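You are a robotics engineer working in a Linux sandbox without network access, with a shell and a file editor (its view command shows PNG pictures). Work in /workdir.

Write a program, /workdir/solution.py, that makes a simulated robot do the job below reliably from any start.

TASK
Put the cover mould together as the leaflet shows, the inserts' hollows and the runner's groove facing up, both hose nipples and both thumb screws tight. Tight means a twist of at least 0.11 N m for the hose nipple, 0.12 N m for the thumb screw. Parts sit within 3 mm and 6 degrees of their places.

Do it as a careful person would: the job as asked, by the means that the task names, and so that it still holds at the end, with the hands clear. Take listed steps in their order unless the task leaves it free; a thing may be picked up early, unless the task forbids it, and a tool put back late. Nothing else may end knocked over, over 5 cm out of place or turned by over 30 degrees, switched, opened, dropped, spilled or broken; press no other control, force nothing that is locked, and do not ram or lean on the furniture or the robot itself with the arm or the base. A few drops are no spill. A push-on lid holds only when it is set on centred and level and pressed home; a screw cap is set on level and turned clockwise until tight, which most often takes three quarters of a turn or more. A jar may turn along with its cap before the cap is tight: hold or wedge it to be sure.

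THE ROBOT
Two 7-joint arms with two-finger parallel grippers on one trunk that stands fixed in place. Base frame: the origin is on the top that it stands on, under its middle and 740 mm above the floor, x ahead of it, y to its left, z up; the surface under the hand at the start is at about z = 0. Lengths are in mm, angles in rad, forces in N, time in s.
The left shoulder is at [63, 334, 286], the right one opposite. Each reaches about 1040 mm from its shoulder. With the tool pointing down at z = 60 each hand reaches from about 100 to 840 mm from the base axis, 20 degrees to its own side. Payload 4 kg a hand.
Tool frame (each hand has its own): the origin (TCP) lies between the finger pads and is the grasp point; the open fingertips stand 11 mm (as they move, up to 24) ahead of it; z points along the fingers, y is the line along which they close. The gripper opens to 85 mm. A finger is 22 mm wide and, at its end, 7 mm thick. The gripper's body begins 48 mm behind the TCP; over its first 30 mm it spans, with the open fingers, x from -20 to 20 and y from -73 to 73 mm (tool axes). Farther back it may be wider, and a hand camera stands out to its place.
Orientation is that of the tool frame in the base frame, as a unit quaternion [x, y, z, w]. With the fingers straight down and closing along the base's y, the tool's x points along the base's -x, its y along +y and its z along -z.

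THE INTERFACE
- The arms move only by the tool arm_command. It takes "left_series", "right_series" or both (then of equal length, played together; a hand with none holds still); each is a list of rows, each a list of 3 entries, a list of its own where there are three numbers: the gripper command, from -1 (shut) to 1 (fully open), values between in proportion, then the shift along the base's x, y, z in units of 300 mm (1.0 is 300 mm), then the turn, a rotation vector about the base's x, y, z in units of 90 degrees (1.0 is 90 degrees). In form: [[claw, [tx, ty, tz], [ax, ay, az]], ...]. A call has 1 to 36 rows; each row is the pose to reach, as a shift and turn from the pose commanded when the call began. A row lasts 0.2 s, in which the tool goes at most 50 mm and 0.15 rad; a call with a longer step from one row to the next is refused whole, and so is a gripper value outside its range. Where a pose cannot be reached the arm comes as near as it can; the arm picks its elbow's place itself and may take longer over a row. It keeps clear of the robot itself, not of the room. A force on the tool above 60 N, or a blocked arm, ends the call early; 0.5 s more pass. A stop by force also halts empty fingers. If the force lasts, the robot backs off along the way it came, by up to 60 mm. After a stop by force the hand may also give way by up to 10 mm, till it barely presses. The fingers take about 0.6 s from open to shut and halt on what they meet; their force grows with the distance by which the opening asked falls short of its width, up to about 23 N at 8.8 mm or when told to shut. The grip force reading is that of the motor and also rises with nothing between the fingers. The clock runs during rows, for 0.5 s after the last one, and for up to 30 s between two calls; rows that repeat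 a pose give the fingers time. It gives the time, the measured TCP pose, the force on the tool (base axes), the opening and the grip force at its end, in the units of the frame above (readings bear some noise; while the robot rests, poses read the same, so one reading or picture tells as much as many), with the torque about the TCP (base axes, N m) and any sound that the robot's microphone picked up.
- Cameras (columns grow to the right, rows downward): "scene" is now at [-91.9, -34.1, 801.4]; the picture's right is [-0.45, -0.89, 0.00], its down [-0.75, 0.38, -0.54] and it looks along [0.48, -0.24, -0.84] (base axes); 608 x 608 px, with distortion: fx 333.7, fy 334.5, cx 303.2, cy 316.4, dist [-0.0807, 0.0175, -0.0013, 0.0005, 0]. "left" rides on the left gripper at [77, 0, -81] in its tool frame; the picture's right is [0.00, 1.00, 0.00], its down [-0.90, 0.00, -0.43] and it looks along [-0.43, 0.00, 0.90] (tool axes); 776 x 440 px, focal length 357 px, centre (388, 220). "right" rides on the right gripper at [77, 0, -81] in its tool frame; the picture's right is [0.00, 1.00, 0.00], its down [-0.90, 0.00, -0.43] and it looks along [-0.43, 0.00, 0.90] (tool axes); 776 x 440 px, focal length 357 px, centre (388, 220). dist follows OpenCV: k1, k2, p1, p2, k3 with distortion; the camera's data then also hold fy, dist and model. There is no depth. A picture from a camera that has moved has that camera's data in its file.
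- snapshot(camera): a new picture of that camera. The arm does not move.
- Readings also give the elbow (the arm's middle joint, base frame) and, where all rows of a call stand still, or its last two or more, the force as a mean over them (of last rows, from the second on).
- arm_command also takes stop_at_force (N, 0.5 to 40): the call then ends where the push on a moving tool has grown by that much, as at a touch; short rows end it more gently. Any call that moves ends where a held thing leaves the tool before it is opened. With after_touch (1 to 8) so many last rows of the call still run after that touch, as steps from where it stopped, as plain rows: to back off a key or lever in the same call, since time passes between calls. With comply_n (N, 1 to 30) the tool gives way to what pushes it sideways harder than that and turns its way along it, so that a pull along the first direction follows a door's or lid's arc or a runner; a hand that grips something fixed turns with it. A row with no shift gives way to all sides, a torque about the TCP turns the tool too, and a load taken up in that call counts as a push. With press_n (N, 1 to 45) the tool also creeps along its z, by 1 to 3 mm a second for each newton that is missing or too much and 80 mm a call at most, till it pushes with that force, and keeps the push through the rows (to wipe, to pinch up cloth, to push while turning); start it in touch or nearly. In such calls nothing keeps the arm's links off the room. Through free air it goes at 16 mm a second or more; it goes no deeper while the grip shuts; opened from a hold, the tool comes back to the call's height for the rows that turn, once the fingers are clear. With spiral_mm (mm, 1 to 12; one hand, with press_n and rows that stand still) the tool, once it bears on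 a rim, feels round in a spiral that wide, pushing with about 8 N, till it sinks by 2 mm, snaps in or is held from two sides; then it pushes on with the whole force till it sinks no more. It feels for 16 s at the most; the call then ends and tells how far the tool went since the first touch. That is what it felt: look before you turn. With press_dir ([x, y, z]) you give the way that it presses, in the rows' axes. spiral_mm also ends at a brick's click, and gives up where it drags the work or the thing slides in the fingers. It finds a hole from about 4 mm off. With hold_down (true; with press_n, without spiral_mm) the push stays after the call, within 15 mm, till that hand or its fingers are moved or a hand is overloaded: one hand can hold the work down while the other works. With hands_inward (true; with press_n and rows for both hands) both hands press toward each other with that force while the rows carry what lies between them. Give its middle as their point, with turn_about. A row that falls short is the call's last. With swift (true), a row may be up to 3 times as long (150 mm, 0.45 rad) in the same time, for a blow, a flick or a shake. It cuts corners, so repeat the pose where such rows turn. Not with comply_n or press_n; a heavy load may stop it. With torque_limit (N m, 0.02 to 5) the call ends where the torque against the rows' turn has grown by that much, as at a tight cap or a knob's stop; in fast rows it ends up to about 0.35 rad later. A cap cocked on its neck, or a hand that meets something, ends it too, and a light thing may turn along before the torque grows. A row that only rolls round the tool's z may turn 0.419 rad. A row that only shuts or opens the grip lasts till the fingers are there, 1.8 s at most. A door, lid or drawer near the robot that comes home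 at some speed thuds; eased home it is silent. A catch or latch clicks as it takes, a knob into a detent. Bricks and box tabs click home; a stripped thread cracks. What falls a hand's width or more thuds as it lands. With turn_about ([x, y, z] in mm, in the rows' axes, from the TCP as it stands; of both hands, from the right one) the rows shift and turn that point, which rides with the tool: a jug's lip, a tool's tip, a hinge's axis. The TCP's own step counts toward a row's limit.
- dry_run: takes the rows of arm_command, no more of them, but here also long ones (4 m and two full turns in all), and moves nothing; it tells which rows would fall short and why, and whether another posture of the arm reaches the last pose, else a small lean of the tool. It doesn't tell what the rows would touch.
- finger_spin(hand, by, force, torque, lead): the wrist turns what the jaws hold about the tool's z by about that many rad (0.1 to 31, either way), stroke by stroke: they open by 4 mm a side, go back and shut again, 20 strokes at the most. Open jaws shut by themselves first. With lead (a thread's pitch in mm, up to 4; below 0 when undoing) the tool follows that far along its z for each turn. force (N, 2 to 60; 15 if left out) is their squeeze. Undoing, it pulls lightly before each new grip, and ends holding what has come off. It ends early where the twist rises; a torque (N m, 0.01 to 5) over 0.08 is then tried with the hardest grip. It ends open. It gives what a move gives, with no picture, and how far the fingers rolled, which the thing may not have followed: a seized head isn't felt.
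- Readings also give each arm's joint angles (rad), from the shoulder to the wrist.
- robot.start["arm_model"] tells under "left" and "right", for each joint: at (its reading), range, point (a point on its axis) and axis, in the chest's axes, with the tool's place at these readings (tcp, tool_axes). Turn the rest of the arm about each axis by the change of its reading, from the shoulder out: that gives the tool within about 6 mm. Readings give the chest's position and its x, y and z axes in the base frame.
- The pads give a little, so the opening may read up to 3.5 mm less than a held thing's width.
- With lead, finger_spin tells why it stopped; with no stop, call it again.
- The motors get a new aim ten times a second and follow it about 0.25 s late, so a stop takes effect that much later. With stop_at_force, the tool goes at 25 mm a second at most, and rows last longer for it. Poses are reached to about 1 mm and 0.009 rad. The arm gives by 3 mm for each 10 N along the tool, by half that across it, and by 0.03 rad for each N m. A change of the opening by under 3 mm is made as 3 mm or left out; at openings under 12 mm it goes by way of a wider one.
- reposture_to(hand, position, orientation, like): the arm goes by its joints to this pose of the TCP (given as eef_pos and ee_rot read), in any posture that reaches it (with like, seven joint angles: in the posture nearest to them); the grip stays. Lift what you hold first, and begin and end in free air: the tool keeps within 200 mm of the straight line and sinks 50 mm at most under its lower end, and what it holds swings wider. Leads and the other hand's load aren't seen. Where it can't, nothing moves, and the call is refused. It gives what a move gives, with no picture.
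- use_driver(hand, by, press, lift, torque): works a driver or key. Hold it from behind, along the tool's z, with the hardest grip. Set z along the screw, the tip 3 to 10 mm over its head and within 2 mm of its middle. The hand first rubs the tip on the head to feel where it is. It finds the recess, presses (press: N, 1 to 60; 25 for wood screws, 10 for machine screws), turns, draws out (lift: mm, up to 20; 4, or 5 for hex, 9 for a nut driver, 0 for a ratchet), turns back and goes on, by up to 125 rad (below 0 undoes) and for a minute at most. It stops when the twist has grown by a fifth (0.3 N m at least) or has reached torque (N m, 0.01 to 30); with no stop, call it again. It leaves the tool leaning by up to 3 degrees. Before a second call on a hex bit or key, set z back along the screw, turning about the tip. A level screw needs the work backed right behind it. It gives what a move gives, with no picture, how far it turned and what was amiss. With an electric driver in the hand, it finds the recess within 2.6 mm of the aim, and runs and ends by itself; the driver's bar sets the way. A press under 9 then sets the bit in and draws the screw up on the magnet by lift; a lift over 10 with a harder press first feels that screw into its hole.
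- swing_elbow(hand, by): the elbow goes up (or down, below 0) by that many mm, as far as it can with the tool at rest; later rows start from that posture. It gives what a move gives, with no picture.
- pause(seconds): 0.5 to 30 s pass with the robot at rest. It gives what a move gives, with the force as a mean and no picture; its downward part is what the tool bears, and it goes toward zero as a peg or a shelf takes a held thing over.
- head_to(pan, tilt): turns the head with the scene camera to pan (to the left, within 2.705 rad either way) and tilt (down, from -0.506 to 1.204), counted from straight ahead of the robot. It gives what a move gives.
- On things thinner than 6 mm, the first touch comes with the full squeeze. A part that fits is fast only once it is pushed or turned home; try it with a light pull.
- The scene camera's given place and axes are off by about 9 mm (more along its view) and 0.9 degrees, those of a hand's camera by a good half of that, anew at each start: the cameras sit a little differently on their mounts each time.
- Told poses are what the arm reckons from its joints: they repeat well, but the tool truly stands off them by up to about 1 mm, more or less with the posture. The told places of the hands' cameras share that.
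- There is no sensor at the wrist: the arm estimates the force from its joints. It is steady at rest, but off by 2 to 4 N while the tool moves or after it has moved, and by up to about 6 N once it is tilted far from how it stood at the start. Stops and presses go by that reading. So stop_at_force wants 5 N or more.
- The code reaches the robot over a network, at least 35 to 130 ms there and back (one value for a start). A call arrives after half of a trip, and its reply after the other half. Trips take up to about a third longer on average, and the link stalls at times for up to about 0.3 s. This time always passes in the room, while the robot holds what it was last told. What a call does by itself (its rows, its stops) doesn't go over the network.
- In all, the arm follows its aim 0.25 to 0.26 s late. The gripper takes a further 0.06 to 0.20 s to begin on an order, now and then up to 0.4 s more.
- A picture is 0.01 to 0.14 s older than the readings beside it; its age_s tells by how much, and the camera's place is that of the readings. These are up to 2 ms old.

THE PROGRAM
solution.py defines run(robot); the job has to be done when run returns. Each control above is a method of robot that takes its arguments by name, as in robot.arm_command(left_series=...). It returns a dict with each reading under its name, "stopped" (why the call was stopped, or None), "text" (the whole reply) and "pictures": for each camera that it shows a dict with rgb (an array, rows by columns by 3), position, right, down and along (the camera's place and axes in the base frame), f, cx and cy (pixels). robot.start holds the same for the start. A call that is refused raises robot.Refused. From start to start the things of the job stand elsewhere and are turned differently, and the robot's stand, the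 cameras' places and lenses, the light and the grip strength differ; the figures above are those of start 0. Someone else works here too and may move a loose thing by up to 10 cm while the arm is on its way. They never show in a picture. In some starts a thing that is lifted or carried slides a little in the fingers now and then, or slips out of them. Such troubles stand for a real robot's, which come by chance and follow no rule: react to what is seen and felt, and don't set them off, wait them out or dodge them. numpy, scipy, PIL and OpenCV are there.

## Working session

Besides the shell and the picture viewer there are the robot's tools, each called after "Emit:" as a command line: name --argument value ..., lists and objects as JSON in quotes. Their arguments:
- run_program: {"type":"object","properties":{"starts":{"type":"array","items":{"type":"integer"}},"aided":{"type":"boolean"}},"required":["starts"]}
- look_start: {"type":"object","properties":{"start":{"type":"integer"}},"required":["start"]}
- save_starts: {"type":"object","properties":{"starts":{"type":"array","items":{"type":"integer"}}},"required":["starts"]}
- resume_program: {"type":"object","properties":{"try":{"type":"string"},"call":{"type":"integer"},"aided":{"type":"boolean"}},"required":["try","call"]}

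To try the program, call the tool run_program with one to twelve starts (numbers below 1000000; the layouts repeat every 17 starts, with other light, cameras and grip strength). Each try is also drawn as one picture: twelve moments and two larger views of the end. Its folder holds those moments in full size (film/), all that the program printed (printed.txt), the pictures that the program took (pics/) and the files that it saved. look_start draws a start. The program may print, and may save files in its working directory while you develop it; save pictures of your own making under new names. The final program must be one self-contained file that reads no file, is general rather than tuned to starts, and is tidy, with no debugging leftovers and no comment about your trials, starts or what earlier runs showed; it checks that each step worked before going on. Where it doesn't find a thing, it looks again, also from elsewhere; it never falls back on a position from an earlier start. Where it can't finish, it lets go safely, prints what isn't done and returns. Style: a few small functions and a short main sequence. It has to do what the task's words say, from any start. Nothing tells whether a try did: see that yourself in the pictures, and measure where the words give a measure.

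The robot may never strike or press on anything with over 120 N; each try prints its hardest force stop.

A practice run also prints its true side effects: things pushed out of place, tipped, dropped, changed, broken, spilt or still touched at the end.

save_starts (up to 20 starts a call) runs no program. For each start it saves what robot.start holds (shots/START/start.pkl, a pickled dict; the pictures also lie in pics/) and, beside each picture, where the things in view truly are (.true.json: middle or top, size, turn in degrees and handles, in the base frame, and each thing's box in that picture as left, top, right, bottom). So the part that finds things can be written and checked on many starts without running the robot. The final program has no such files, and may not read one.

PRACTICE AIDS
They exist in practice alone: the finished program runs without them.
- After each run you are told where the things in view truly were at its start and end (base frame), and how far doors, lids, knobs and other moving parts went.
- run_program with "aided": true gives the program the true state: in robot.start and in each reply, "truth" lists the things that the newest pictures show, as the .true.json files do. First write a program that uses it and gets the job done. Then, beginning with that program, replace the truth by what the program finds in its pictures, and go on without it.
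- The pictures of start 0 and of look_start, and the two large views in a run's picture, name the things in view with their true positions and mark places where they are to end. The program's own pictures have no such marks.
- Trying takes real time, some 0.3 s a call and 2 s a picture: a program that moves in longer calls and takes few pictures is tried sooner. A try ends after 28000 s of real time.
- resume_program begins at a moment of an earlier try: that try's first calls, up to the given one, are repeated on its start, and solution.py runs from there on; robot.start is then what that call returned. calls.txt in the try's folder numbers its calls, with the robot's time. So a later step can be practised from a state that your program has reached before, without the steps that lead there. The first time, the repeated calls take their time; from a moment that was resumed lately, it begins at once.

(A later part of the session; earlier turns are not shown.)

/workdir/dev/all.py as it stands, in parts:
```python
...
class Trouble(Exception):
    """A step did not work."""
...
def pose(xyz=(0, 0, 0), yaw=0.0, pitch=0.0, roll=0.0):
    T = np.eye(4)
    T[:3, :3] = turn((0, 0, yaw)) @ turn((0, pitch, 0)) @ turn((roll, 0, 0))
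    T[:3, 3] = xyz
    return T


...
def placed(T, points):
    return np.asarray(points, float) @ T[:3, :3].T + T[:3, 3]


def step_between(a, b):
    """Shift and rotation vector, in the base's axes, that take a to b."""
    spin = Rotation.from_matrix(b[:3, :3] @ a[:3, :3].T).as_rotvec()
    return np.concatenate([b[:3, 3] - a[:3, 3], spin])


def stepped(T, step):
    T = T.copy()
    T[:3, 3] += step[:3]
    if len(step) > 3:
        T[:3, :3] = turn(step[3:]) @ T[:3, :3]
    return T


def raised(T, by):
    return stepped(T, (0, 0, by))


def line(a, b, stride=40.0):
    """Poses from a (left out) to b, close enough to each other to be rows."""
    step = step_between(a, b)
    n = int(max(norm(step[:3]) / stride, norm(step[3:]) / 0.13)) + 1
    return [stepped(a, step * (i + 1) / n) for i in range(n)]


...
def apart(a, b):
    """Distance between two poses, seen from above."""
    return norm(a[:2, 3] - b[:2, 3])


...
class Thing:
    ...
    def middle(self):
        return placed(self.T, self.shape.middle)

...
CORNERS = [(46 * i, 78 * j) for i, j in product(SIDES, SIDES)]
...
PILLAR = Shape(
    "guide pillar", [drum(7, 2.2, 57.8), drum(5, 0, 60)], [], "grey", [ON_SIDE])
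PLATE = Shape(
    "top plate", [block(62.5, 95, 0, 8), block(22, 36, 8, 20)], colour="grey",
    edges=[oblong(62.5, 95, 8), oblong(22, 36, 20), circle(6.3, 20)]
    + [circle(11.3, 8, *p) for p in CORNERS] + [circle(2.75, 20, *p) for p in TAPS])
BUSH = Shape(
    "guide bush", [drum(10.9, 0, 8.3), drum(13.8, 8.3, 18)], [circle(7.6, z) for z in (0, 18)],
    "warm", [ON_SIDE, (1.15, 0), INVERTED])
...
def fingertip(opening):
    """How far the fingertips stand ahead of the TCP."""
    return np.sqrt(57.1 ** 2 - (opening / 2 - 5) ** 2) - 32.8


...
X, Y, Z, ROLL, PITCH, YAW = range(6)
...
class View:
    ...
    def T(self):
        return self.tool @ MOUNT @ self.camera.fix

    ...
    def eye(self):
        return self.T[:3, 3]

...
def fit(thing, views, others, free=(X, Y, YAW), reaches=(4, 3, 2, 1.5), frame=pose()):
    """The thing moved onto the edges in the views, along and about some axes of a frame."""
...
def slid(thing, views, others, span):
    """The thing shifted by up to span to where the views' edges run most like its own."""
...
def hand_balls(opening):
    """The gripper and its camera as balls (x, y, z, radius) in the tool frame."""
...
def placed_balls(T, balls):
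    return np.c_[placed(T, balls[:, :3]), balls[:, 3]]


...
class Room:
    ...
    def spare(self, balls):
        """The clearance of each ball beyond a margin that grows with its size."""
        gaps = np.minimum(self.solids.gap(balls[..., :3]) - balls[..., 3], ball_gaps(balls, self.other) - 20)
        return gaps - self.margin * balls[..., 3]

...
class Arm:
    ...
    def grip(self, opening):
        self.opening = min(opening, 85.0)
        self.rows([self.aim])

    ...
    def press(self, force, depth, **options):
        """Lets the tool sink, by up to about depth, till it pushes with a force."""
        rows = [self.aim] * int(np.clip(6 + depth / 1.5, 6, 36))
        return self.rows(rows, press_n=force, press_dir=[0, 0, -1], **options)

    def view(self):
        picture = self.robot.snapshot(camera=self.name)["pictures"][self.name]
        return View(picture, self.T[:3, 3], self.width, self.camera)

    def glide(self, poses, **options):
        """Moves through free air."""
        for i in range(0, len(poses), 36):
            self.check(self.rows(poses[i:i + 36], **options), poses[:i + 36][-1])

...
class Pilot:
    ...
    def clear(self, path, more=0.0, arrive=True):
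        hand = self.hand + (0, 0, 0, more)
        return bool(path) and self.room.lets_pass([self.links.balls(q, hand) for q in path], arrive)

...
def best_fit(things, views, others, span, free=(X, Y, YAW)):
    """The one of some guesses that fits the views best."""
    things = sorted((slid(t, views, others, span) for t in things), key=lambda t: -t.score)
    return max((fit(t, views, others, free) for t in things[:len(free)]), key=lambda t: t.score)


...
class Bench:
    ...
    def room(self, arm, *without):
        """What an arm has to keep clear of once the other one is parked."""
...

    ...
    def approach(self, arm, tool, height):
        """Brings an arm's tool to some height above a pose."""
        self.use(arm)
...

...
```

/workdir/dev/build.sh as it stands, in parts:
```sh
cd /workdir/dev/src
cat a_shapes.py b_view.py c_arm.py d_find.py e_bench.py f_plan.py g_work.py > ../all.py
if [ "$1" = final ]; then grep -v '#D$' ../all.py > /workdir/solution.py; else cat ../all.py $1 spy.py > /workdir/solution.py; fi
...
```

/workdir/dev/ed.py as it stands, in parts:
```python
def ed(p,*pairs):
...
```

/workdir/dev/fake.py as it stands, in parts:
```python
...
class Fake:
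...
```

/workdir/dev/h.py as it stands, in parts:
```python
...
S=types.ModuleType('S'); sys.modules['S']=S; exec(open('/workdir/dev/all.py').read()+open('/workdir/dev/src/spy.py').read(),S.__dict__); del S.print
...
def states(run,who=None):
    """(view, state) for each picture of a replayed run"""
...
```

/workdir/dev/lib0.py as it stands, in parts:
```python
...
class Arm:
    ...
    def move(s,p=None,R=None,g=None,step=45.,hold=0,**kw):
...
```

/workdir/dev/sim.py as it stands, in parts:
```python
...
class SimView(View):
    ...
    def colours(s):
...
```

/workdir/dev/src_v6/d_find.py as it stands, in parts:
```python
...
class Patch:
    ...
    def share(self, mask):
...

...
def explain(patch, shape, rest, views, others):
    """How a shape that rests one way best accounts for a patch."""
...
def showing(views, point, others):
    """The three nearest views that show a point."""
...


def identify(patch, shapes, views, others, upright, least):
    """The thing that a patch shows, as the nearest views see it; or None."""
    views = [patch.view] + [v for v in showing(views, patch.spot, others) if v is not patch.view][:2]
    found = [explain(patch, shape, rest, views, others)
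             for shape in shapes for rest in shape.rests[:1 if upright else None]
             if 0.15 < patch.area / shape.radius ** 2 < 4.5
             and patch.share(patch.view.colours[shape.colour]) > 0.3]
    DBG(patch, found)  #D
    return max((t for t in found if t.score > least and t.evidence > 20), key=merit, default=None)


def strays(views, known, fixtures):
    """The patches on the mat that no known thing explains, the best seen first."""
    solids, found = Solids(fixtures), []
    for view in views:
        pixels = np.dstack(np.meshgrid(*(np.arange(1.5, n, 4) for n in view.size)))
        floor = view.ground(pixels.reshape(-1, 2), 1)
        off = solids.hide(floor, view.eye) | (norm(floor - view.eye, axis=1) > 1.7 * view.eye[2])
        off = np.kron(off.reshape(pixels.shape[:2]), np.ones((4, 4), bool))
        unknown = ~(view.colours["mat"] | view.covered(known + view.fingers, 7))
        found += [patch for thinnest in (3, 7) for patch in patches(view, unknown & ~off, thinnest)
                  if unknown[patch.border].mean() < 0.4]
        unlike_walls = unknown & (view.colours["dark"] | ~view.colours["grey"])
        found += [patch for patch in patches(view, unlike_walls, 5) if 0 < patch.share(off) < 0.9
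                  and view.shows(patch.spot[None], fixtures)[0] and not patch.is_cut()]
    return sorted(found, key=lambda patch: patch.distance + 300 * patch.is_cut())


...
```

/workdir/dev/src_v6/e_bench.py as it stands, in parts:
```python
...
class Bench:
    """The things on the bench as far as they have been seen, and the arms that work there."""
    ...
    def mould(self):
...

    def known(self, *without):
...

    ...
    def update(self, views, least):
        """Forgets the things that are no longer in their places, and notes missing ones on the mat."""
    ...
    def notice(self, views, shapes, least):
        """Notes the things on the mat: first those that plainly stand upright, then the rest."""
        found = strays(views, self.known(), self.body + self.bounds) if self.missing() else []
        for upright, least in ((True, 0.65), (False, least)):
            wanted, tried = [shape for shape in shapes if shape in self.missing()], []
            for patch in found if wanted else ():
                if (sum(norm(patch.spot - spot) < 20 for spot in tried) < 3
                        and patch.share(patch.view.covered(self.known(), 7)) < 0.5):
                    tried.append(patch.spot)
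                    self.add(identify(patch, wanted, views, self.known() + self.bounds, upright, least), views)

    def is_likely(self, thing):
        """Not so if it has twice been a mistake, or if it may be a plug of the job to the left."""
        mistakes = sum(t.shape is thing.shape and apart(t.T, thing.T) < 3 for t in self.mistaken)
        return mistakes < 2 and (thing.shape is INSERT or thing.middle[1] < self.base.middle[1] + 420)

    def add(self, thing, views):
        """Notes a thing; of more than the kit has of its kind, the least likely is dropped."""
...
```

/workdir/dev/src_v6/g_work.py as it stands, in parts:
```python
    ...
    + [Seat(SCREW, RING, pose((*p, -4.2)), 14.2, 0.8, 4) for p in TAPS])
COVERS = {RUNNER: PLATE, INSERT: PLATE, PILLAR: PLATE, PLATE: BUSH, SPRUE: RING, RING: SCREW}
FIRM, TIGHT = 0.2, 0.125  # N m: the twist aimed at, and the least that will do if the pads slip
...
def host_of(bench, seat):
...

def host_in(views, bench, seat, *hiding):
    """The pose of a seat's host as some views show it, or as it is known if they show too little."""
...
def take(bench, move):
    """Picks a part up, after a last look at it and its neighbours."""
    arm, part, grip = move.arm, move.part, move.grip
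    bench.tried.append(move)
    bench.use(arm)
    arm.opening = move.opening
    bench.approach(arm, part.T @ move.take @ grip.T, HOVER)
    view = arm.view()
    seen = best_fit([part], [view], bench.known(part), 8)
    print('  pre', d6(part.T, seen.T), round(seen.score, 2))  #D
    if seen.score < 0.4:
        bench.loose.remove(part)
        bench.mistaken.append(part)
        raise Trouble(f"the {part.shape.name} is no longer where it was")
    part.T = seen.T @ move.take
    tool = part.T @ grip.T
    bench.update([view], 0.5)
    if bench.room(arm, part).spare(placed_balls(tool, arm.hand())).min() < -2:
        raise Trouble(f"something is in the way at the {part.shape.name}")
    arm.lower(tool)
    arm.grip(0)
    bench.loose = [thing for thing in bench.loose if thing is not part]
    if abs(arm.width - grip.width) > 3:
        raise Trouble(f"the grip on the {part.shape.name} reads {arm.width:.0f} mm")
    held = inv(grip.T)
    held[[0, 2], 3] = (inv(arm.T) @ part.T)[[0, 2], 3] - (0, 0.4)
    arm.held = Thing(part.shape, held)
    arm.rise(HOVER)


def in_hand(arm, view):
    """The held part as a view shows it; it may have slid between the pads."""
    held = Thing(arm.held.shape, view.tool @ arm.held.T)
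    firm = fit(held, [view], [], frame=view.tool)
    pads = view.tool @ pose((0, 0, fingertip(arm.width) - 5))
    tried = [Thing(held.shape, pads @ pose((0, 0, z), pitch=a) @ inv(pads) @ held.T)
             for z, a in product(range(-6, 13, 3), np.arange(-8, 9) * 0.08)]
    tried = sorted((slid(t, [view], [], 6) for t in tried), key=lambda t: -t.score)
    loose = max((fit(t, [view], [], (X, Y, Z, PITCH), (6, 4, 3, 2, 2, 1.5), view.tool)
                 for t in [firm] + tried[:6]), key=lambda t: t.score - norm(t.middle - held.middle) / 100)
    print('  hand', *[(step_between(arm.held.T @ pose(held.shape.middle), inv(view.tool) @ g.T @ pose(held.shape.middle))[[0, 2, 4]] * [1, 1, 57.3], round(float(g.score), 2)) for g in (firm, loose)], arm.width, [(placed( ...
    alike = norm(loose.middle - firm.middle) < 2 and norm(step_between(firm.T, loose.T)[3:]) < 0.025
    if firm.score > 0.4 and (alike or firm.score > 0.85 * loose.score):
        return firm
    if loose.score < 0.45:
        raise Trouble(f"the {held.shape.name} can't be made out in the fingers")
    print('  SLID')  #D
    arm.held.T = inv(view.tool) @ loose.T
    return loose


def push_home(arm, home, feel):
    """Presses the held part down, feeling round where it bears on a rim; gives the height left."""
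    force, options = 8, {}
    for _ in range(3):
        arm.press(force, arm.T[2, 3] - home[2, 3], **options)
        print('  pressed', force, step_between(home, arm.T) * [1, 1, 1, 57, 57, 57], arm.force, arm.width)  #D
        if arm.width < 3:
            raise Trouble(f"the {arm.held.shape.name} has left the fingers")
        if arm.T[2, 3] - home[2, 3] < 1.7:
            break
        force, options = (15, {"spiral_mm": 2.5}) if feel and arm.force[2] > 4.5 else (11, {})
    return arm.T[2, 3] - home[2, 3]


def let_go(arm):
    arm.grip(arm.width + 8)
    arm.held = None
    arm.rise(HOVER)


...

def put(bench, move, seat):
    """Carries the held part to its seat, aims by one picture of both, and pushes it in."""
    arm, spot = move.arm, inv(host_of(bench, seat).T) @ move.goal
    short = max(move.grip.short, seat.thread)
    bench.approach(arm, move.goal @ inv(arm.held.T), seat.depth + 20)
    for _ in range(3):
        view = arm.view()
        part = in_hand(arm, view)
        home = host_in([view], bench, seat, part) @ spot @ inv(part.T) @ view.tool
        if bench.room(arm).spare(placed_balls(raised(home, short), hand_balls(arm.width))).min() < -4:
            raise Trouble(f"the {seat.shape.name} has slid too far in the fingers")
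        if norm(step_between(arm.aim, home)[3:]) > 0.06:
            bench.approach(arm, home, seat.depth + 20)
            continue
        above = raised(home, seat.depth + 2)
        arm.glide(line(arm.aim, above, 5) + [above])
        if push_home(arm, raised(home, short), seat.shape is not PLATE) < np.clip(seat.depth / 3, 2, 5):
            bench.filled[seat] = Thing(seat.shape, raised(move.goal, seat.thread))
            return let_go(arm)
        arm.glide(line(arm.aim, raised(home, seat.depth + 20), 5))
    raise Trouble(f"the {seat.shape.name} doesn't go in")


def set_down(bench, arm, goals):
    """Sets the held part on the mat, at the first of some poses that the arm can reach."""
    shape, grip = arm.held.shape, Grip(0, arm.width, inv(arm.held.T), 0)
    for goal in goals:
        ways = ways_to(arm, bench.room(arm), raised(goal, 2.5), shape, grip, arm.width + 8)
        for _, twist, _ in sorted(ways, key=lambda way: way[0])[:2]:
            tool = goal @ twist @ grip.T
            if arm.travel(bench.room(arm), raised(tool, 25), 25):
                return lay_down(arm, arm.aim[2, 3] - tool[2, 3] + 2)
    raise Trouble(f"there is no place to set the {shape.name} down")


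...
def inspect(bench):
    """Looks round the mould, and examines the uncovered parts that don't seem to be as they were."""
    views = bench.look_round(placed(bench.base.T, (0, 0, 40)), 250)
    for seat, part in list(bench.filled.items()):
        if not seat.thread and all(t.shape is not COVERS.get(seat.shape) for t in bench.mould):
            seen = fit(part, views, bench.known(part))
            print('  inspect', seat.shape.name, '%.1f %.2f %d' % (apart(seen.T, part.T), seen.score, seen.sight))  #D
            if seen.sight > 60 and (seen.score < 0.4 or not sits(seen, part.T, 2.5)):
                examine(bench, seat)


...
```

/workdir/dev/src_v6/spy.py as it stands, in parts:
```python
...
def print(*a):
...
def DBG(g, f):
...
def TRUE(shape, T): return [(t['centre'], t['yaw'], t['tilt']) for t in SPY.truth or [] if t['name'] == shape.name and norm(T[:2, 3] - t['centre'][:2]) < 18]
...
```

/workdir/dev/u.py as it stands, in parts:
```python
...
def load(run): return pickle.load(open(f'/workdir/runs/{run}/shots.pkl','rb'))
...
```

```bash
cd /workdir/dev; cat > x1.py <<'E'
# pillar fit in the aiming views of bushes; turned-over test in take views; pillars in inspect views
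from h import *
import glob,os
for run in sys.argv[1:]:
    for v,s in states(run,('put','take')):
        if s.who=='put' and s.held and s.held[0].shape is BUSH:
            part=Thing(BUSH,v.tool@s.held[0].T); known=s.mould+s.loose
            plate=next(t for t in s.mould if t.shape is PLATE); pil=min((t for t in s.mould if t.shape is PILLAR),key=lambda t:apart(t.T,part.T))
            P=best_fit([plate],[v],[t for t in known if t is not plate]+[part],3)
            hole=min((P.T@pose((*c,0)) for c in CORNERS),key=lambda T:apart(T,pil.T))
            Q=best_fit([pil],[v],[t for t in known if t is not pil]+[part],3)
            print(run,v.n,'pillar-hole',(Q.T-hole)[:2,3].round(2),'known-hole',(pil.T-hole)[:2,3].round(2),'%.2f %d'%(Q.score,Q.evidence),'lean %.2f'%np.arccos(-v.tool[2,2]),'camdir',(v.tool[:2,0]).round(1))
E
(OMP_NUM_THREADS=1 python3 x1.py $(cd ../runs; ls -d 021*) > o1 &  OMP_NUM_THREADS=1 python3 x1.py $(cd ../runs; ls -d 023*) > o2; wait); cat o1 o2 | cut -c4-
```

```text
_start60 375 pillar-hole [-0.    0.69] known-hole [-0.23  0.6 ] 0.81 28 lean nan camdir [0.5 0.9]
_start60 391 pillar-hole [0.28 0.52] known-hole [0.01 0.45] 0.85 29 lean 0.01 camdir [ 0.7 -0.7]
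_start60 408 pillar-hole [0.19 0.54] known-hole [0.21 0.18] 0.89 30 lean nan camdir [-0.5  0.9]
_start60 424 pillar-hole [0.17 0.9 ] known-hole [0.88 0.45] 0.87 27 lean 0.01 camdir [ 0. -1.]
_start61 376 pillar-hole [ 0.   -0.04] known-hole [-0.03  0.07] 0.89 32 lean 0.00 camdir [0.5 0.9]
_start61 428 pillar-hole [-0.37  0.22] known-hole [-0.34 -0.09] 0.91 32 lean 0.01 camdir [ 0.7 -0.7]
_start61 445 pillar-hole [1.01 0.87] known-hole [1.26 0.59] 0.90 32 lean nan camdir [-0.5  0.9]
_start61 465 pillar-hole [ 0.47 -0.46] known-hole [ 0.72 -0.8 ] 0.75 29 lean 0.10 camdir [-0.9 -0.5]
_start62 500 pillar-hole [-0.46 -0.34] known-hole [-0.68 -0.7 ] 0.92 32 lean nan camdir [0.5 0.9]
_start62 552 pillar-hole [-0.28 -0.66] known-hole [-0.66 -0.22] 0.91 33 lean 0.01 camdir [ 0.7 -0.7]
_start62 568 pillar-hole [-0.62 -0.55] known-hole [-0.43 -1.11] 0.89 34 lean 0.01 camdir [-0.5  0.9]
_start62 589 pillar-hole [-0.61 -0.77] known-hole [ 0.18 -0.55] 0.87 30 lean 0.00 camdir [-0.5 -0.9]
_start63 383 pillar-hole [-0.6  -0.28] known-hole [-1.19 -0.41] 0.72 35 lean 0.20 camdir [0.5 0.8]
_start63 385 pillar-hole [-0.54 -0.4 ] known-hole [-0.99 -0.27] 0.71 30 lean 0.14 camdir [0.5 0.9]
_start63 402 pillar-hole [ 0.37 -0.04] known-hole [0.09 0.09] 0.86 30 lean 0.00 camdir [ 0.7 -0.7]
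_start63 420 pillar-hole [ 0.43 -0.28] known-hole [ 0.51 -0.05] 0.79 30 lean 0.10 camdir [-0.5  0.9]
_start63 438 pillar-hole [ 1.03 -0.19] known-hole [ 0.31 -0.53] 0.82 41 lean 0.30 camdir [-0.5 -0.8]
_start63 440 pillar-hole [ 1.03 -0.38] known-hole [ 0.72 -0.43] 0.76 37 lean 0.24 camdir [-0.5 -0.8]
_start65 489 pillar-hole [-1.06 -0.48] known-hole [-1.46 -0.22] 0.92 48 lean 0.20 camdir [0.5 0.9]
_start65 506 pillar-hole [-0.8  -0.87] known-hole [-0.64 -0.84] 0.80 27 lean 0.01 camdir [ 0.7 -0.7]
_start65 525 pillar-hole [ 0.08 -0.69] known-hole [ 0.53 -0.86] 0.87 45 lean 0.30 camdir [-0.5  0.8]
_start65 548 pillar-hole [-0.33 -0.74] known-hole [-0.79  0.11] 0.75 24 lean nan camdir [-0.5 -0.9]
_start67 425 pillar-hole [-0.64 -0.32] known-hole [-1.33 -1.08] 0.86 44 lean 0.30 camdir [0.5 0.8]
_start67 444 pillar-hole [-0.58  0.09] known-hole [-0.53  0.16] 0.78 24 lean nan camdir [ 0.7 -0.7]
_start67 472 pillar-hole [-0.92  0.08] known-hole [-0.74 -0.25] 0.89 40 lean 0.80 camdir [0.4 0.6]
_start67 497 pillar-hole [-1.34  0.93] known-hole [-1.1   2.08] 0.84 12 lean 1.00 camdir [-0.4  0.4]
_start69 479 pillar-hole [-0.06  0.01] known-hole [-0.    0.12] 0.86 29 lean 0.01 camdir [0.5 0.9]
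_start69 496 pillar-hole [ 0.36 -0.15] known-hole [0.47 0.05] 0.85 29 lean nan camdir [ 0.7 -0.7]
_start69 512 pillar-hole [ 0.17 -0.38] known-hole [0.44 0.16] 0.86 44 lean 0.30 camdir [-0.5  0.8]
_start69 528 pillar-hole [0.19 0.08] known-hole [ 0.72 -0.41] 0.83 38 lean 0.60 camdir [ 0.2 -0.8]
_start71 433 pillar-hole [-0.33 -0.09] known-hole [-0.35  0.07] 0.86 30 lean nan camdir [0.7 0.7]
_start71 449 pillar-hole [-0.17  0.36] known-hole [-0.54  0.4 ] 0.91 43 lean 0.45 camdir [ 0.6 -0.6]
_start71 465 pillar-hole [0.04 0.24] known-hole [0.11 0.12] 0.91 32 lean nan camdir [-0.3  1. ]
_start71 481 pillar-hole [0.08 0.64] known-hole [0.22 0.74] 0.90 47 lean 0.20 camdir [ 0.2 -0.9]
_start72 417 pillar-hole [-0.55 -0.22] known-hole [-0.68 -0.33] 0.75 23 lean 0.01 camdir [0.7 0.7]
_start72 433 pillar-hole [ 0.14 -0.13] known-hole [ 0.17 -0.04] 0.83 42 lean 0.20 camdir [ 0.5 -0.8]
_start72 435 pillar-hole [ 0.08 -0.18] known-hole [ 0.16 -0.03] 0.85 43 lean 0.24 camdir [ 0.5 -0.8]
_start72 452 pillar-hole [-0.   -0.38] known-hole [-0.01 -0.34] 0.82 27 lean nan camdir [-0.3  1. ]
_start72 454 pillar-hole [-0.2  -0.17] known-hole [-0.19 -0.45] 0.91 30 lean 0.06 camdir [-0.3  1. ]
_start72 474 pillar-hole [ 0.97 -0.49] known-hole [ 0.91 -0.4 ] 0.72 34 lean 0.30 camdir [-0.5 -0.8]
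_start74 414 pillar-hole [ 0.54 -0.03] known-hole [0.38 0.07] 0.78 27 lean 0.01 camdir [0.7 0.7]
_start74 430 pillar-hole [0.22 0.12] known-hole [-0.07 -0.02] 0.90 47 lean 0.20 camdir [ 0.5 -0.8]
_start74 447 pillar-hole [ 0.56 -0.38] known-hole [ 0.57 -0.2 ] 0.88 30 lean 0.01 camdir [-0.3  1. ]
_start74 449 pillar-hole [ 0.64 -0.5 ] known-hole [ 0.48 -0.08] 0.81 25 lean 0.06 camdir [-0.3  1. ]
_start74 465 pillar-hole [ 1.05 -0.2 ] known-hole [ 1.08 -0.58] 0.85 27 lean 0.01 camdir [-0.3 -1. ]
_start66 392 pillar-hole [-0.04  0.28] known-hole [-0.39  0.18] 0.86 34 lean 0.10 camdir [ 1.  -0.3]
_start66 394 pillar-hole [-0.06  0.22] known-hole [-0.11  0.1 ] 0.85 33 lean 0.10 camdir [ 0.9 -0.3]
_start66 410 pillar-hole [-0.52  0.59] known-hole [-0.84  0.92] 0.90 33 lean 0.10 camdir [ 1.  -0.3]
_start66 462 pillar-hole [-0.04  0.6 ] known-hole [-0.26  0.81] 0.90 31 lean nan camdir [-0.3  1. ]
_start66 480 pillar-hole [-0.71  0.78] known-hole [-0.64  0.68] 0.93 36 lean 0.10 camdir [-0.5 -0.9]
_start68 459 pillar-hole [-0.51 -0.25] known-hole [-0.4  -0.14] 0.71 34 lean 0.20 camdir [0.5 0.9]
_start68 461 pillar-hole [-0.31 -0.2 ] known-hole [-0.4  -0.37] 0.74 29 lean 0.15 camdir [0.4 0.9]
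_start68 479 pillar-hole [0.39 0.11] known-hole [-0.04 -0.13] 0.85 29 lean nan camdir [ 0.7 -0.7]
_start68 496 pillar-hole [-0.63 -0.75] known-hole [-1.02 -0.71] 0.82 26 lean nan camdir [-0.3  1. ]
_start68 512 pillar-hole [0.3  0.61] known-hole [ 0.3  -0.24] 0.87 40 lean 0.60 camdir [ 0.2 -0.8]
_start73 384 pillar-hole [-0.21 -0.27] known-hole [-0.25 -0.17] 0.84 34 lean 0.10 camdir [0.5 0.9]
_start73 400 pillar-hole [-0.23 -0.56] known-hole [-0.19 -0.51] 0.93 39 lean 0.10 camdir [ 0.5 -0.9]
_start73 417 pillar-hole [ 0.31 -0.62] known-hole [ 0.68 -0.47] 0.86 44 lean 0.20 camdir [-0.5  0.8]
_start73 434 pillar-hole [ 0.2  -0.06] known-hole [ 0.82 -0.33] 0.88 41 lean 0.60 camdir [ 0.2 -0.8]
_start75 421 pillar-hole [-0.53  0.08] known-hole [-1.02  0.04] 0.88 29 lean nan camdir [0.5 0.9]
_start75 437 pillar-hole [-0.3  -0.44] known-hole [-0.55 -0.28] 0.81 27 lean nan camdir [ 0.7 -0.7]
_start75 453 pillar-hole [-0.75 -0.13] known-hole [-0.64 -0.24] 0.94 33 lean 0.01 camdir [-0.5  0.9]
_start75 470 pillar-hole [-0.18 -0.18] known-hole [-0.5  -0.25] 0.88 43 lean 0.45 camdir [-0.8 -0.5]
_start76 480 pillar-hole [-0.38 -0.2 ] known-hole [-0.51  0.1 ] 0.86 34 lean 0.10 camdir [ 1.  -0.3]
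_start76 497 pillar-hole [-0.51 -0.19] known-hole [-0.31  0.07] 0.90 39 lean 0.10 camdir [ 1.  -0.3]
_start76 515 pillar-hole [ 0.18 -0.21] known-hole [ 0.49 -0.42] 0.84 29 lean nan camdir [-0.3  1. ]
_start76 533 pillar-hole [-0.23  0.23] known-hole [-0.24  0.01] 0.90 42 lean 0.45 camdir [-0.2 -0.9]
_start77 427 pillar-hole [0.02 0.21] known-hole [-0.26 -0.03] 0.92 31 lean nan camdir [0.5 0.9]
_start77 478 pillar-hole [-0.29  0.33] known-hole [-0.53  0.47] 0.89 29 lean nan camdir [ 0.7 -0.7]
_start77 494 pillar-hole [ 0.33 -0.07] known-hole [ 0.05 -0.07] 0.94 32 lean nan camdir [-0.5  0.9]
_start80 387 pillar-hole [-0.07 -0.95] known-hole [-0.44 -1.21] 0.89 46 lean 0.20 camdir [0.5 0.9]
_start80 404 pillar-hole [1.61 0.09] known-hole [1.62 0.06] 0.82 30 lean 0.01 camdir [ 0.7 -0.7]
_start80 460 pillar-hole [1.66 0.42] known-hole [1.58 0.52] 0.87 32 lean 0.09 camdir [-0.5  0.9]
_start80 478 pillar-hole [1.42 0.46] known-hole [1.55 0.24] 0.77 35 lean 0.45 camdir [-0.2 -0.9]
_start84 395 pillar-hole [-0.97 -1.23] known-hole [-1.85 -1.06] 0.82 41 lean 0.30 camdir [0.5 0.8]
_start84 414 pillar-hole [-1.39 -0.98] known-hole [-1.51 -0.57] 0.89 33 lean 0.01 camdir [ 0.7 -0.7]
_start84 451 pillar-hole [-1.   -0.89] known-hole [-0.54 -0.67] 0.94 42 lean 0.79 camdir [0.4 0.6]
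_start84 620 pillar-hole [-1.35  0.28] known-hole [-0.76  0.76] 0.00 0 lean 1.00 camdir [-0.1 -0.5]
_start86 423 pillar-hole [-0.17 -0.06] known-hole [-0.27 -0.2 ] 0.86 30 lean 0.01 camdir [0.5 0.9]
_start86 442 pillar-hole [-3.85 -1.11] known-hole [-3.83 -1.5 ] 0.88 33 lean nan camdir [ 0.7 -0.7]
_start86 448 pillar-hole [-2.81 -0.38] known-hole [-2.78 -1.01] 0.86 21 lean nan camdir [ 0.7 -0.7]
_start86 467 pillar-hole [ 0.01 -0.94] known-hole [ 0.22 -1.08] 0.88 46 lean 0.30 camdir [-0.5  0.8]
_start86 469 pillar-hole [ 0.04 -0.9 ] known-hole [ 0.42 -1.24] 0.88 45 lean 0.24 camdir [-0.5  0.8]
_start86 475 pillar-hole [0.22 2.53] known-hole [ 0.31 -1.34] 0.27 4 lean 0.24 camdir [-0.5  0.9]
_start86 522 pillar-hole [ 2.67 -1.73] known-hole [ 0.22 -0.99] 0.19 0 lean nan camdir [-0.5  0.9]
_start86 528 pillar-hole [ 3.92 -4.9 ] known-hole [ 0.06 -2.61] 0.52 6 lean nan camdir [-0.5  0.9]
_start86 534 pillar-hole [ 3.34 -4.86] known-hole [-0.68 -2.96] 0.36 2 lean 0.01 camdir [-0.5  0.9]
_start86 582 pillar-hole [2.76 1.28] known-hole [-0.28 -2.68] 0.23 1 lean nan camdir [-0.5  0.9]
_start86 588 pillar-hole [ 0.93 -6.38] known-hole [-0.45 -3.2 ] 0.31 2 lean nan camdir [-0.5  0.9]
_start86 594 pillar-hole [ 2.97 -5.16] known-hole [-0.76 -3.35] 0.33 2 lean 0.01 camdir [-0.5  0.9]
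_start86 654 pillar-hole [ 2.03 -2.16] known-hole [-1.02 -3.57] 0.34 6 lean nan camdir [-0.5  0.9]
_start86 660 pillar-hole [-3.86 -1.72] known-hole [-1.51 -3.71] 0.24 1 lean 0.01 camdir [-0.5  0.9]
_start86 666 pillar-hole [ 1.56 -6.  ] known-hole [-1.57 -3.98] 0.32 2 lean 0.01 camdir [-0.5  0.9]
_start86 714 pillar-hole [-3.85 -4.95] known-hole [-1.68 -3.73] 0.25 2 lean 0.01 camdir [-0.5  0.9]
_start86 720 pillar-hole [ 1.62 -5.94] known-hole [-1.69 -3.65] 0.37 3 lean nan camdir [-0.5  0.9]
_start86 726 pillar-hole [ 0.56 -6.07] known-hole [-1.73 -3.91] 0.19 0 lean 0.00 camdir [-0.5  0.9]
_start86 774 pillar-hole [ 1.73 -2.51] known-hole [-1.79 -3.98] 0.30 4 lean 0.01 camdir [-0.5  0.9]
_start86 780 pillar-hole [ 0.52 -6.78] known-hole [-1.67 -4.17] 0.35 3 lean 0.01 camdir [-0.5  0.9]
_start86 786 pillar-hole [ 1.18 -6.02] known-hole [-1.78 -4.03] 0.29 2 lean nan camdir [-0.5  0.9]
_start86 834 pillar-hole [-1.53 -0.87] known-hole [-1.97 -3.98] 0.32 6 lean nan camdir [-0.5  0.9]
_start86 840 pillar-hole [ 0.68 -6.71] known-hole [-1.96 -4.12] 0.23 0 lean nan camdir [-0.5  0.9]
_start86 846 pillar-hole [ 1.07 -6.31] known-hole [-1.78 -4.36] 0.23 0 lean 0.01 camdir [-0.5  0.9]
_start94 387 pillar-hole [-0.28  0.67] known-hole [-0.37  0.67] 0.83 28 lean nan camdir [0.5 0.9]
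_start94 403 pillar-hole [-0.13  0.19] known-hole [ 0.08 -0.1 ] 0.91 32 lean nan camdir [ 0.7 -0.7]
_start94 420 pillar-hole [-0.12  0.44] known-hole [-0.08  0.53] 0.93 32 lean nan camdir [-0.5  0.9]
_start94 436 pillar-hole [-0.05  0.3 ] known-hole [0.27 0.27] 0.91 31 lean nan camdir [ 0. -1.]/workdir/dev/x1.py:12: RuntimeWarning: invalid value encountered in arccos
  print(run,v.n,'pillar-hole',(Q.T-hole)[:2,3].round(2),'known-hole',(pil.T-hole)[:2,3].round(2),'%.2f %d'%(Q.score,Q.evidence),'lean %.2f'%np.arccos(-v.tool[2,2]),'camdir',(v.tool[:2,0]).round(1))
/workdir/dev/x1.py:12: RuntimeWarning: invalid value encountered in arccos
  print(run,v.n,'pillar-hole',(Q.T-hole)[:2,3].round(2),'known-hole',(pil.T-hole)[:2,3].round(2),'%.2f %d'%(Q.score,Q.evidence),'lean %.2f'%np.arccos(-v.tool[2,2]),'camdir',(v.tool[:2,0]).round(1))
```

```bash
cd /workdir/dev; cat ed.py; cp -r src src_v6b; cat > e1.py <<'E'
from ed import ed
ed('d_find.py',
('def identify(', 'def strays('),
'''def identify(patch, shapes, views, others, upright, least):
    """The things that a patch may show, as the nearest views see it; the likeliest first."""
    near = [patch.view] + [v for v in showing(views, patch.spot, others) if v is not patch.view][:2]
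    found = []
    for shape in shapes:
        if 0.15 < patch.area / shape.radius ** 2 < 4.5 and patch.share(patch.view.colours[shape.colour]) > 0.3:
            found.append(explain(patch, shape, shape.rests[0], near, others))
            if found[-1].score > least or not upright:
                found += [explain(patch, shape, rest, near, others) for rest in shape.rests[1:]]
    DBG(patch, found)  #D
    return sorted((t for t in found if t.score > least and t.evidence > 20), key=merit, reverse=True)


''')
ed('e_bench.py',
'''                    self.add(identify(patch, wanted, views, self.known() + self.bounds, upright, least), views)
''','''                    things = identify(patch, wanted, views, self.known() + self.bounds, upright, least)
                    self.add(next(filter(self.is_likely, things), None), views)
''',
'''        mistakes = sum(t.shape is thing.shape and apart(t.T, thing.T) < 3 for t in self.mistaken)
''','''        mistakes = sum(t.shape is thing.shape and norm((t.T - thing.T)[:3, 3]) < 3 for t in self.mistaken)
''')
E
python3 e1.py; sed -n '/^def identify/,/^def strays/p' src/d_find.py; sh build.sh
cat > x2.py <<'E'
# initial survey replayed
from h import *
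S.print=lambda *a:None
for run in sys.argv[1:]:
    st=pickle.load(open(f'/workdir/runs/{run}/states.pkl','rb'))
    n0=min(n for n,s in st.items() if s['loose'])
    VS=list(states(run,[n for n in st if n<=n0])); ref=VS[-1][1]; V=[v for v,s in VS[:-1]]
    sd=int(run.split('start')[1]); b=Bench(Fake(sd%17,S)); b.base=VS[-2][1].mould[0]; b.bounds=ref.bounds
    V=[v for v in V[6:] if not np.allclose(v.camera.fix,np.eye(4))]
    t=time.time(); b.update(V,.36); out=[]
    for r in ref.loose:
        m=[t for t in b.loose if t.shape is r.shape and norm(t.middle-r.middle)<3 and t.T[:3,2]@r.T[:3,2]>.95]
        if not m: out.append(('lost',r.shape.name,r.middle.round(),r.T[2,2].round(1)))
    for r in b.loose:
        m=[t for t in ref.loose if t.shape is r.shape and norm(t.middle-r.middle)<3 and t.T[:3,2]@r.T[:3,2]>.95]
        if not m: out.append(('new',r.shape.name,r.middle.round(),r.T[2,2].round(1),round(r.score,2)))
    print(run,len(V),len(ref.loose),len(b.loose),'%.0fs'%(time.time()-t),out,flush=True)
E
(OMP_NUM_THREADS=1 python3 x2.py $(cd ../runs; ls -d 021*) > o1 2>&1 &  OMP_NUM_THREADS=1 python3 x2.py $(cd ../runs; ls -d 023*) > o2 2>&1; wait); cat o1 o2
```

```text
def ed(p,*pairs):
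    p='/workdir/dev/src/'+p; s=open(p).read()
    for a,b in zip(pairs[::2],pairs[1::2]):
        if isinstance(a,tuple):
            i=s.index(a[0]); j=s.index(a[1],i) if a[1] else len(s); s=s[:i]+b+s[j:]
        else:
            assert a in s,a; s=s.replace(a,b)
    open(p,'w').write(s)
def identify(patch, shapes, views, others, upright, least):
    """The things that a patch may show, as the nearest views see it; the likeliest first."""
    near = [patch.view] + [v for v in showing(views, patch.spot, others) if v is not patch.view][:2]
    found = []
    for shape in shapes:
        if 0.15 < patch.area / shape.radius ** 2 < 4.5 and patch.share(patch.view.colours[shape.colour]) > 0.3:
            found.append(explain(patch, shape, shape.rests[0], near, others))
            if found[-1].score > least or not upright:
                found += [explain(patch, shape, rest, near, others) for rest in shape.rests[1:]]
    DBG(patch, found)  #D
    return sorted((t for t in found if t.score > least and t.evidence > 20), key=merit, reverse=True)


def strays(views, known, fixtures):
Still running in the background as job /tmp/bash_jobs.1000/b3628c8665cd (pid 10124).
```

```bash
cd /workdir/dev; cat o1 o2 | cut -c1-400
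```

```text
021_start60 9 22 22 76s []
021_start61 9 21 21 103s []
021_start62 9 22 22 60s []
021_start63 9 22 22 84s []
021_start65 9 22 22 45s []
021_start67 9 22 22 100s []
021_start69 9 22 22 46s []
021_start71 9 22 22 35s []
021_start72 9 22 22 69s []
021_start74 9 22 22 103s []
023_start66 9 22 22 30s []
023_start68 9 22 22 69s []
023_start73 9 22 22 32s []
023_start75 9 22 22 46s []
023_start76 9 22 22 74s []
023_start77 9 22 22 40s []
023_start80 9 22 22 55s []
023_start84 9 22 22 49s []
023_start86 9 22 22 62s []
023_start94 9 22 22 59s []
```

```bash
cd /workdir/dev; diff -rq src src_v6; cat > e2.py <<'E'
from ed import ed
ed('g_work.py',
'''    if seen.score < 0.4:
        bench.loose.remove(part)
        bench.mistaken.append(part)
        raise Trouble(f"the {part.shape.name} is no longer where it was")
    part.T = seen.T @ move.take
''','''    if seen.score < 0.4:
        bench.loose.remove(part)
        bench.mistaken.append(noted)
        raise Trouble(f"the {part.shape.name} is no longer where it was")
    part.T = seen.T @ move.take
''',
'''    arm, part, grip = move.arm, move.part, move.grip
    bench.tried.append(move)
''','''    arm, part, grip, noted = move.arm, move.part, move.grip, copy(move.part)
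    bench.tried.append(move)
''',
'''    if abs(arm.width - grip.width) > 3:
''','''    if abs(arm.width - grip.width) > 3:
        bench.mistaken.append(noted)
''',
('def in_hand(', 'def let_go('),
'''def in_hand(arm, view):
    """The held part as a view shows it; it may have slid down between the pads, or swung about them."""
    held = Thing(arm.held.shape, view.tool @ arm.held.T)
    firm = fit(held, [view], [], frame=view.tool)
    pads = view.tool @ pose((0, 0, fingertip(arm.width) - 5))
    tried = [Thing(held.shape, pads @ pose((0, 0, z), pitch=a) @ inv(pads) @ held.T)
             for z, a in product(range(-6, 13, 3), np.arange(-8, 9) * 0.08)]
    tried = sorted((slid(t, [view], [], 6) for t in tried), key=lambda t: -t.score)

    def worth(thing):
        x, _, z = (inv(pads) @ thing.T @ inv(held.T) @ pads)[:3, 3]
        return thing.score - min(abs(x) / 20, 0.25) - abs(z) / 200

    loose = max((fit(t, [view], [], (X, Y, Z, PITCH), (6, 4, 3, 2, 2, 1.5), view.tool)
                 for t in [firm] + tried[:6]), key=worth)
    print('  hand', *[(step_between(arm.held.T @ pose(held.shape.middle), inv(view.tool) @ g.T @ pose(held.shape.middle))[[0, 2, 4]] * [1, 1, 57.3], round(float(g.score), 2)) for g in (firm, loose)], round(float(worth(loose)), 2), arm.width, [(placed(inv(view.tool), c) - placed(arm.held.T, held.shape.middle), t) for c, y, t in TRUE(held.shape, held.T)])  #D
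    alike = norm(loose.middle - firm.middle) < 2 and norm(step_between(firm.T, loose.T)[3:]) < 0.025
    if firm.score > 0.4 and (alike or firm.score > 0.85 * worth(loose)):
        return firm
    if loose.score < 0.45:
        raise Trouble(f"the {held.shape.name} can't be made out in the fingers")
    print('  SLID')  #D
    arm.held.T = inv(view.tool) @ loose.T
    return loose


def push_home(arm, home, seat):
    """Presses the held part down, feeling round where it bears on a rim; gives the height left."""
    force, options, left = 8, {}, arm.T[2, 3] - home[2, 3]
    for _ in range(3):
        arm.press(force, left, **options)
        print('  pressed', force, step_between(home, arm.T) * [1, 1, 1, 57, 57, 57], arm.force, arm.width)  #D
        if arm.width < 3:
            raise Trouble(f"the {seat.shape.name} has left the fingers")
        left = arm.T[2, 3] - home[2, 3]
        if left < 1.7:
            break
        on_rim = arm.force[2] > 4.5 and left > min(seat.depth / 3, 5) and seat.shape is not PLATE
        force, options = (15, {"spiral_mm": 2.5}) if on_rim else (11, {})
    return left


''',
('def put(', 'def set_down('),
'''def toward_pillar(bench, place):
    """A bush's place, drawn toward its pillar if the plate lies so far off that the bush would miss that."""
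    pillar = min((t for t in bench.mould if t.shape is PILLAR), key=lambda t: apart(t.T, place))
    share = 1 - 1.2 / max(apart(pillar.T, place), 1.2)
    return stepped(place, share * (pillar.T - place)[:3, 3] * (1, 1, 0))


def put(bench, move, seat):
    """Carries the held part to its seat, aims by one picture of both, and lets go once it has gone in."""
    arm, spot = move.arm, inv(host_of(bench, seat).T) @ move.goal
    short = max(move.grip.short, seat.thread)
    bench.approach(arm, move.goal @ inv(arm.held.T), seat.depth + 20)
    for _ in range(3):
        view = arm.view()
        part = in_hand(arm, view)
        place = host_in([view], bench, seat, part) @ spot
        home = (toward_pillar(bench, place) if seat.shape is BUSH else place) @ inv(part.T) @ view.tool
        if bench.room(arm).spare(placed_balls(raised(home, short), hand_balls(arm.width))).min() < -4:
            raise Trouble(f"the {seat.shape.name} has slid too far in the fingers")
        if norm(step_between(arm.aim, home)[3:]) > 0.06:
            bench.approach(arm, home, seat.depth + 20)
            continue
        above = raised(home, seat.depth + 2)
        arm.glide(line(arm.aim, above, 5) + [above])
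        if push_home(arm, raised(home, short), seat) < max(seat.depth / 3, seat.depth - 9):
            bench.filled[seat] = Thing(seat.shape, raised(move.goal, seat.thread))
            return let_go(arm)
        arm.glide(line(arm.aim, raised(home, seat.depth + 20), 5))
    raise Trouble(f"the {seat.shape.name} doesn't go in")


''',
'''        if not seat.thread and all(t.shape is not COVERS.get(seat.shape) for t in bench.mould):
''','''        covers = [t for t in bench.mould if t.shape is COVERS.get(seat.shape)]
        if not seat.thread and all(apart(t.T, part.T) > t.shape.radius + seat.shape.radius for t in covers):
''',
'PILLAR: PLATE, PLATE: BUSH','PILLAR: BUSH, PLATE: BUSH')
E
python3 e2.py; sh build.sh
cat > x3.py <<'E'
# in-hand rule replayed
from h import *
L=[]; S.print=lambda *a:L.append(' '.join(map(str,a)).replace('array',''))
for run in sys.argv[1:]:
    last=None
    for v,s in states(run,('put','take')):
        if s.who=='take': last=None
        if s.who=='put' and s.held:
            if last is None: last=s.held[0]
            arm=types.SimpleNamespace(held=last,width=v.w); L.clear(); S.SPY.truth=v.truth
            try: in_hand(arm,v)
            except Trouble as t: L.append(str(t))
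            if len(L)>1: print(run,v.n,last.shape.name,'lean %.1f'%np.arccos(min(1,-v.tool[2,2])),' '.join(' '.join(L).split()),flush=True)
E
ls -d ../runs/*/states.pkl | cut -d/ -f3 | tr '\n' ' '
(OMP_NUM_THREADS=1 timeout 560 python3 x3.py $(cd ../runs; ls -d 021*) > o1 2>&1 &  OMP_NUM_THREADS=1 timeout 560 python3 x3.py $(cd ../runs; ls -d 023*) > o2 2>&1; wait); cat o1 o2
```

```text
Files src/d_find.py and src_v6/d_find.py differ
Files src/e_bench.py and src_v6/e_bench.py differ
011_start10 011_start20 011_start21 011_start22 013_start26 013_start27 013_start28 013_start29 013_start30 013_start31 013_start32 013_start33 014_start31 015_start31 017_start31 017_start33 017_start35 017_start37 017_start38 017_start40 017_start43 018_start33 019_start34 019_start36 019_start39 019_start41 019_start42 019_start47 019_start49 019_start50 019_start52 021_start60 021_start61 021_start62 021_start63 021_start65 021_start67 021_start69 021_start71 021_start72 021_start74 023_start66 023_start68 023_start73 023_start75 023_start76 023_start77 023_start80 023_start84 023_start86 023_start94 021_start63 420 guide bush lean 0.1 hand (([0.5, 0. , 0. ]), 0.61) (([-0.84, 1.59, -2.75]), 0.76) 0.73 28.1 [] SLID
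021_start63 594 thumb screw lean 0.8 hand (([ 0.19, 0. , -0. ]), 0.44) (([-0.62, 0.93, -2.03]), 0.63) 0.61 17.6 [] SLID
021_start65 176 cavity insert lean 0.0 hand (([ 0.39, 0. , -0. ]), 0.61) (([-0.38, 2.72, 0.56]), 0.97) 0.93 19.9 [] SLID
021_start65 332 hose nipple lean 1.0 hand (([-0.73, -0. , -0. ]), 0.55) (([-0.39, -0.52, -4.82]), 0.97) 0.95 21.7 [] SLID
021_start69 298 hose nipple lean 1.0 hand (([1.32, 0. , 0. ]), 0.66) (([-1.3 , 3. , 0.34]), 0.98) 0.9 21.7 [] SLID
021_start72 208 cavity insert lean 0.0 hand (([-0.58, 0. , 0. ]), 0.48) (([-0.92, 0.96, 2.41]), 0.92) 0.85 19.8 [] SLID
021_start72 401 top plate lean 0.0 hand (([-0.18, 0. , -0. ]), 0.06) (([-0.41, 6.91, 0.44]), 0.85) 0.79 44.2 [] SLID
021_start72 433 guide bush lean 0.2 hand (([0.39, 0. , 0. ]), 0.5) (([-0.06, 1.66, 2.76]), 0.75) 0.72 27.2 [] SLID
021_start74 149 cavity insert lean 0.8 hand (([ 1.01, -0. , 0. ]), 0.61) (([1.31, 0.4 , 4.9 ]), 0.83) 0.8 19.8 [] SLID
023_start68 461 guide bush lean 0.1 hand (([0.28, 0. , 0. ]), 0.53) (([-0.77, 1.33, -1.88]), 0.71) 0.68 28.1 [] SLID
023_start77 411 top plate lean 0.0 hand (([ 0.57, 0. , -0. ]), 0.24) (([0.59, 4.88, 0.28]), 0.92) 0.86 44.1 [] SLID
023_start86 475 guide bush lean 0.2 hand (([ 0.26, -0. , -0. ]), 0.18) (([ -2.53, 0.43, -20.6 ]), 0.81) 0.79 27.2 [] SLID
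```

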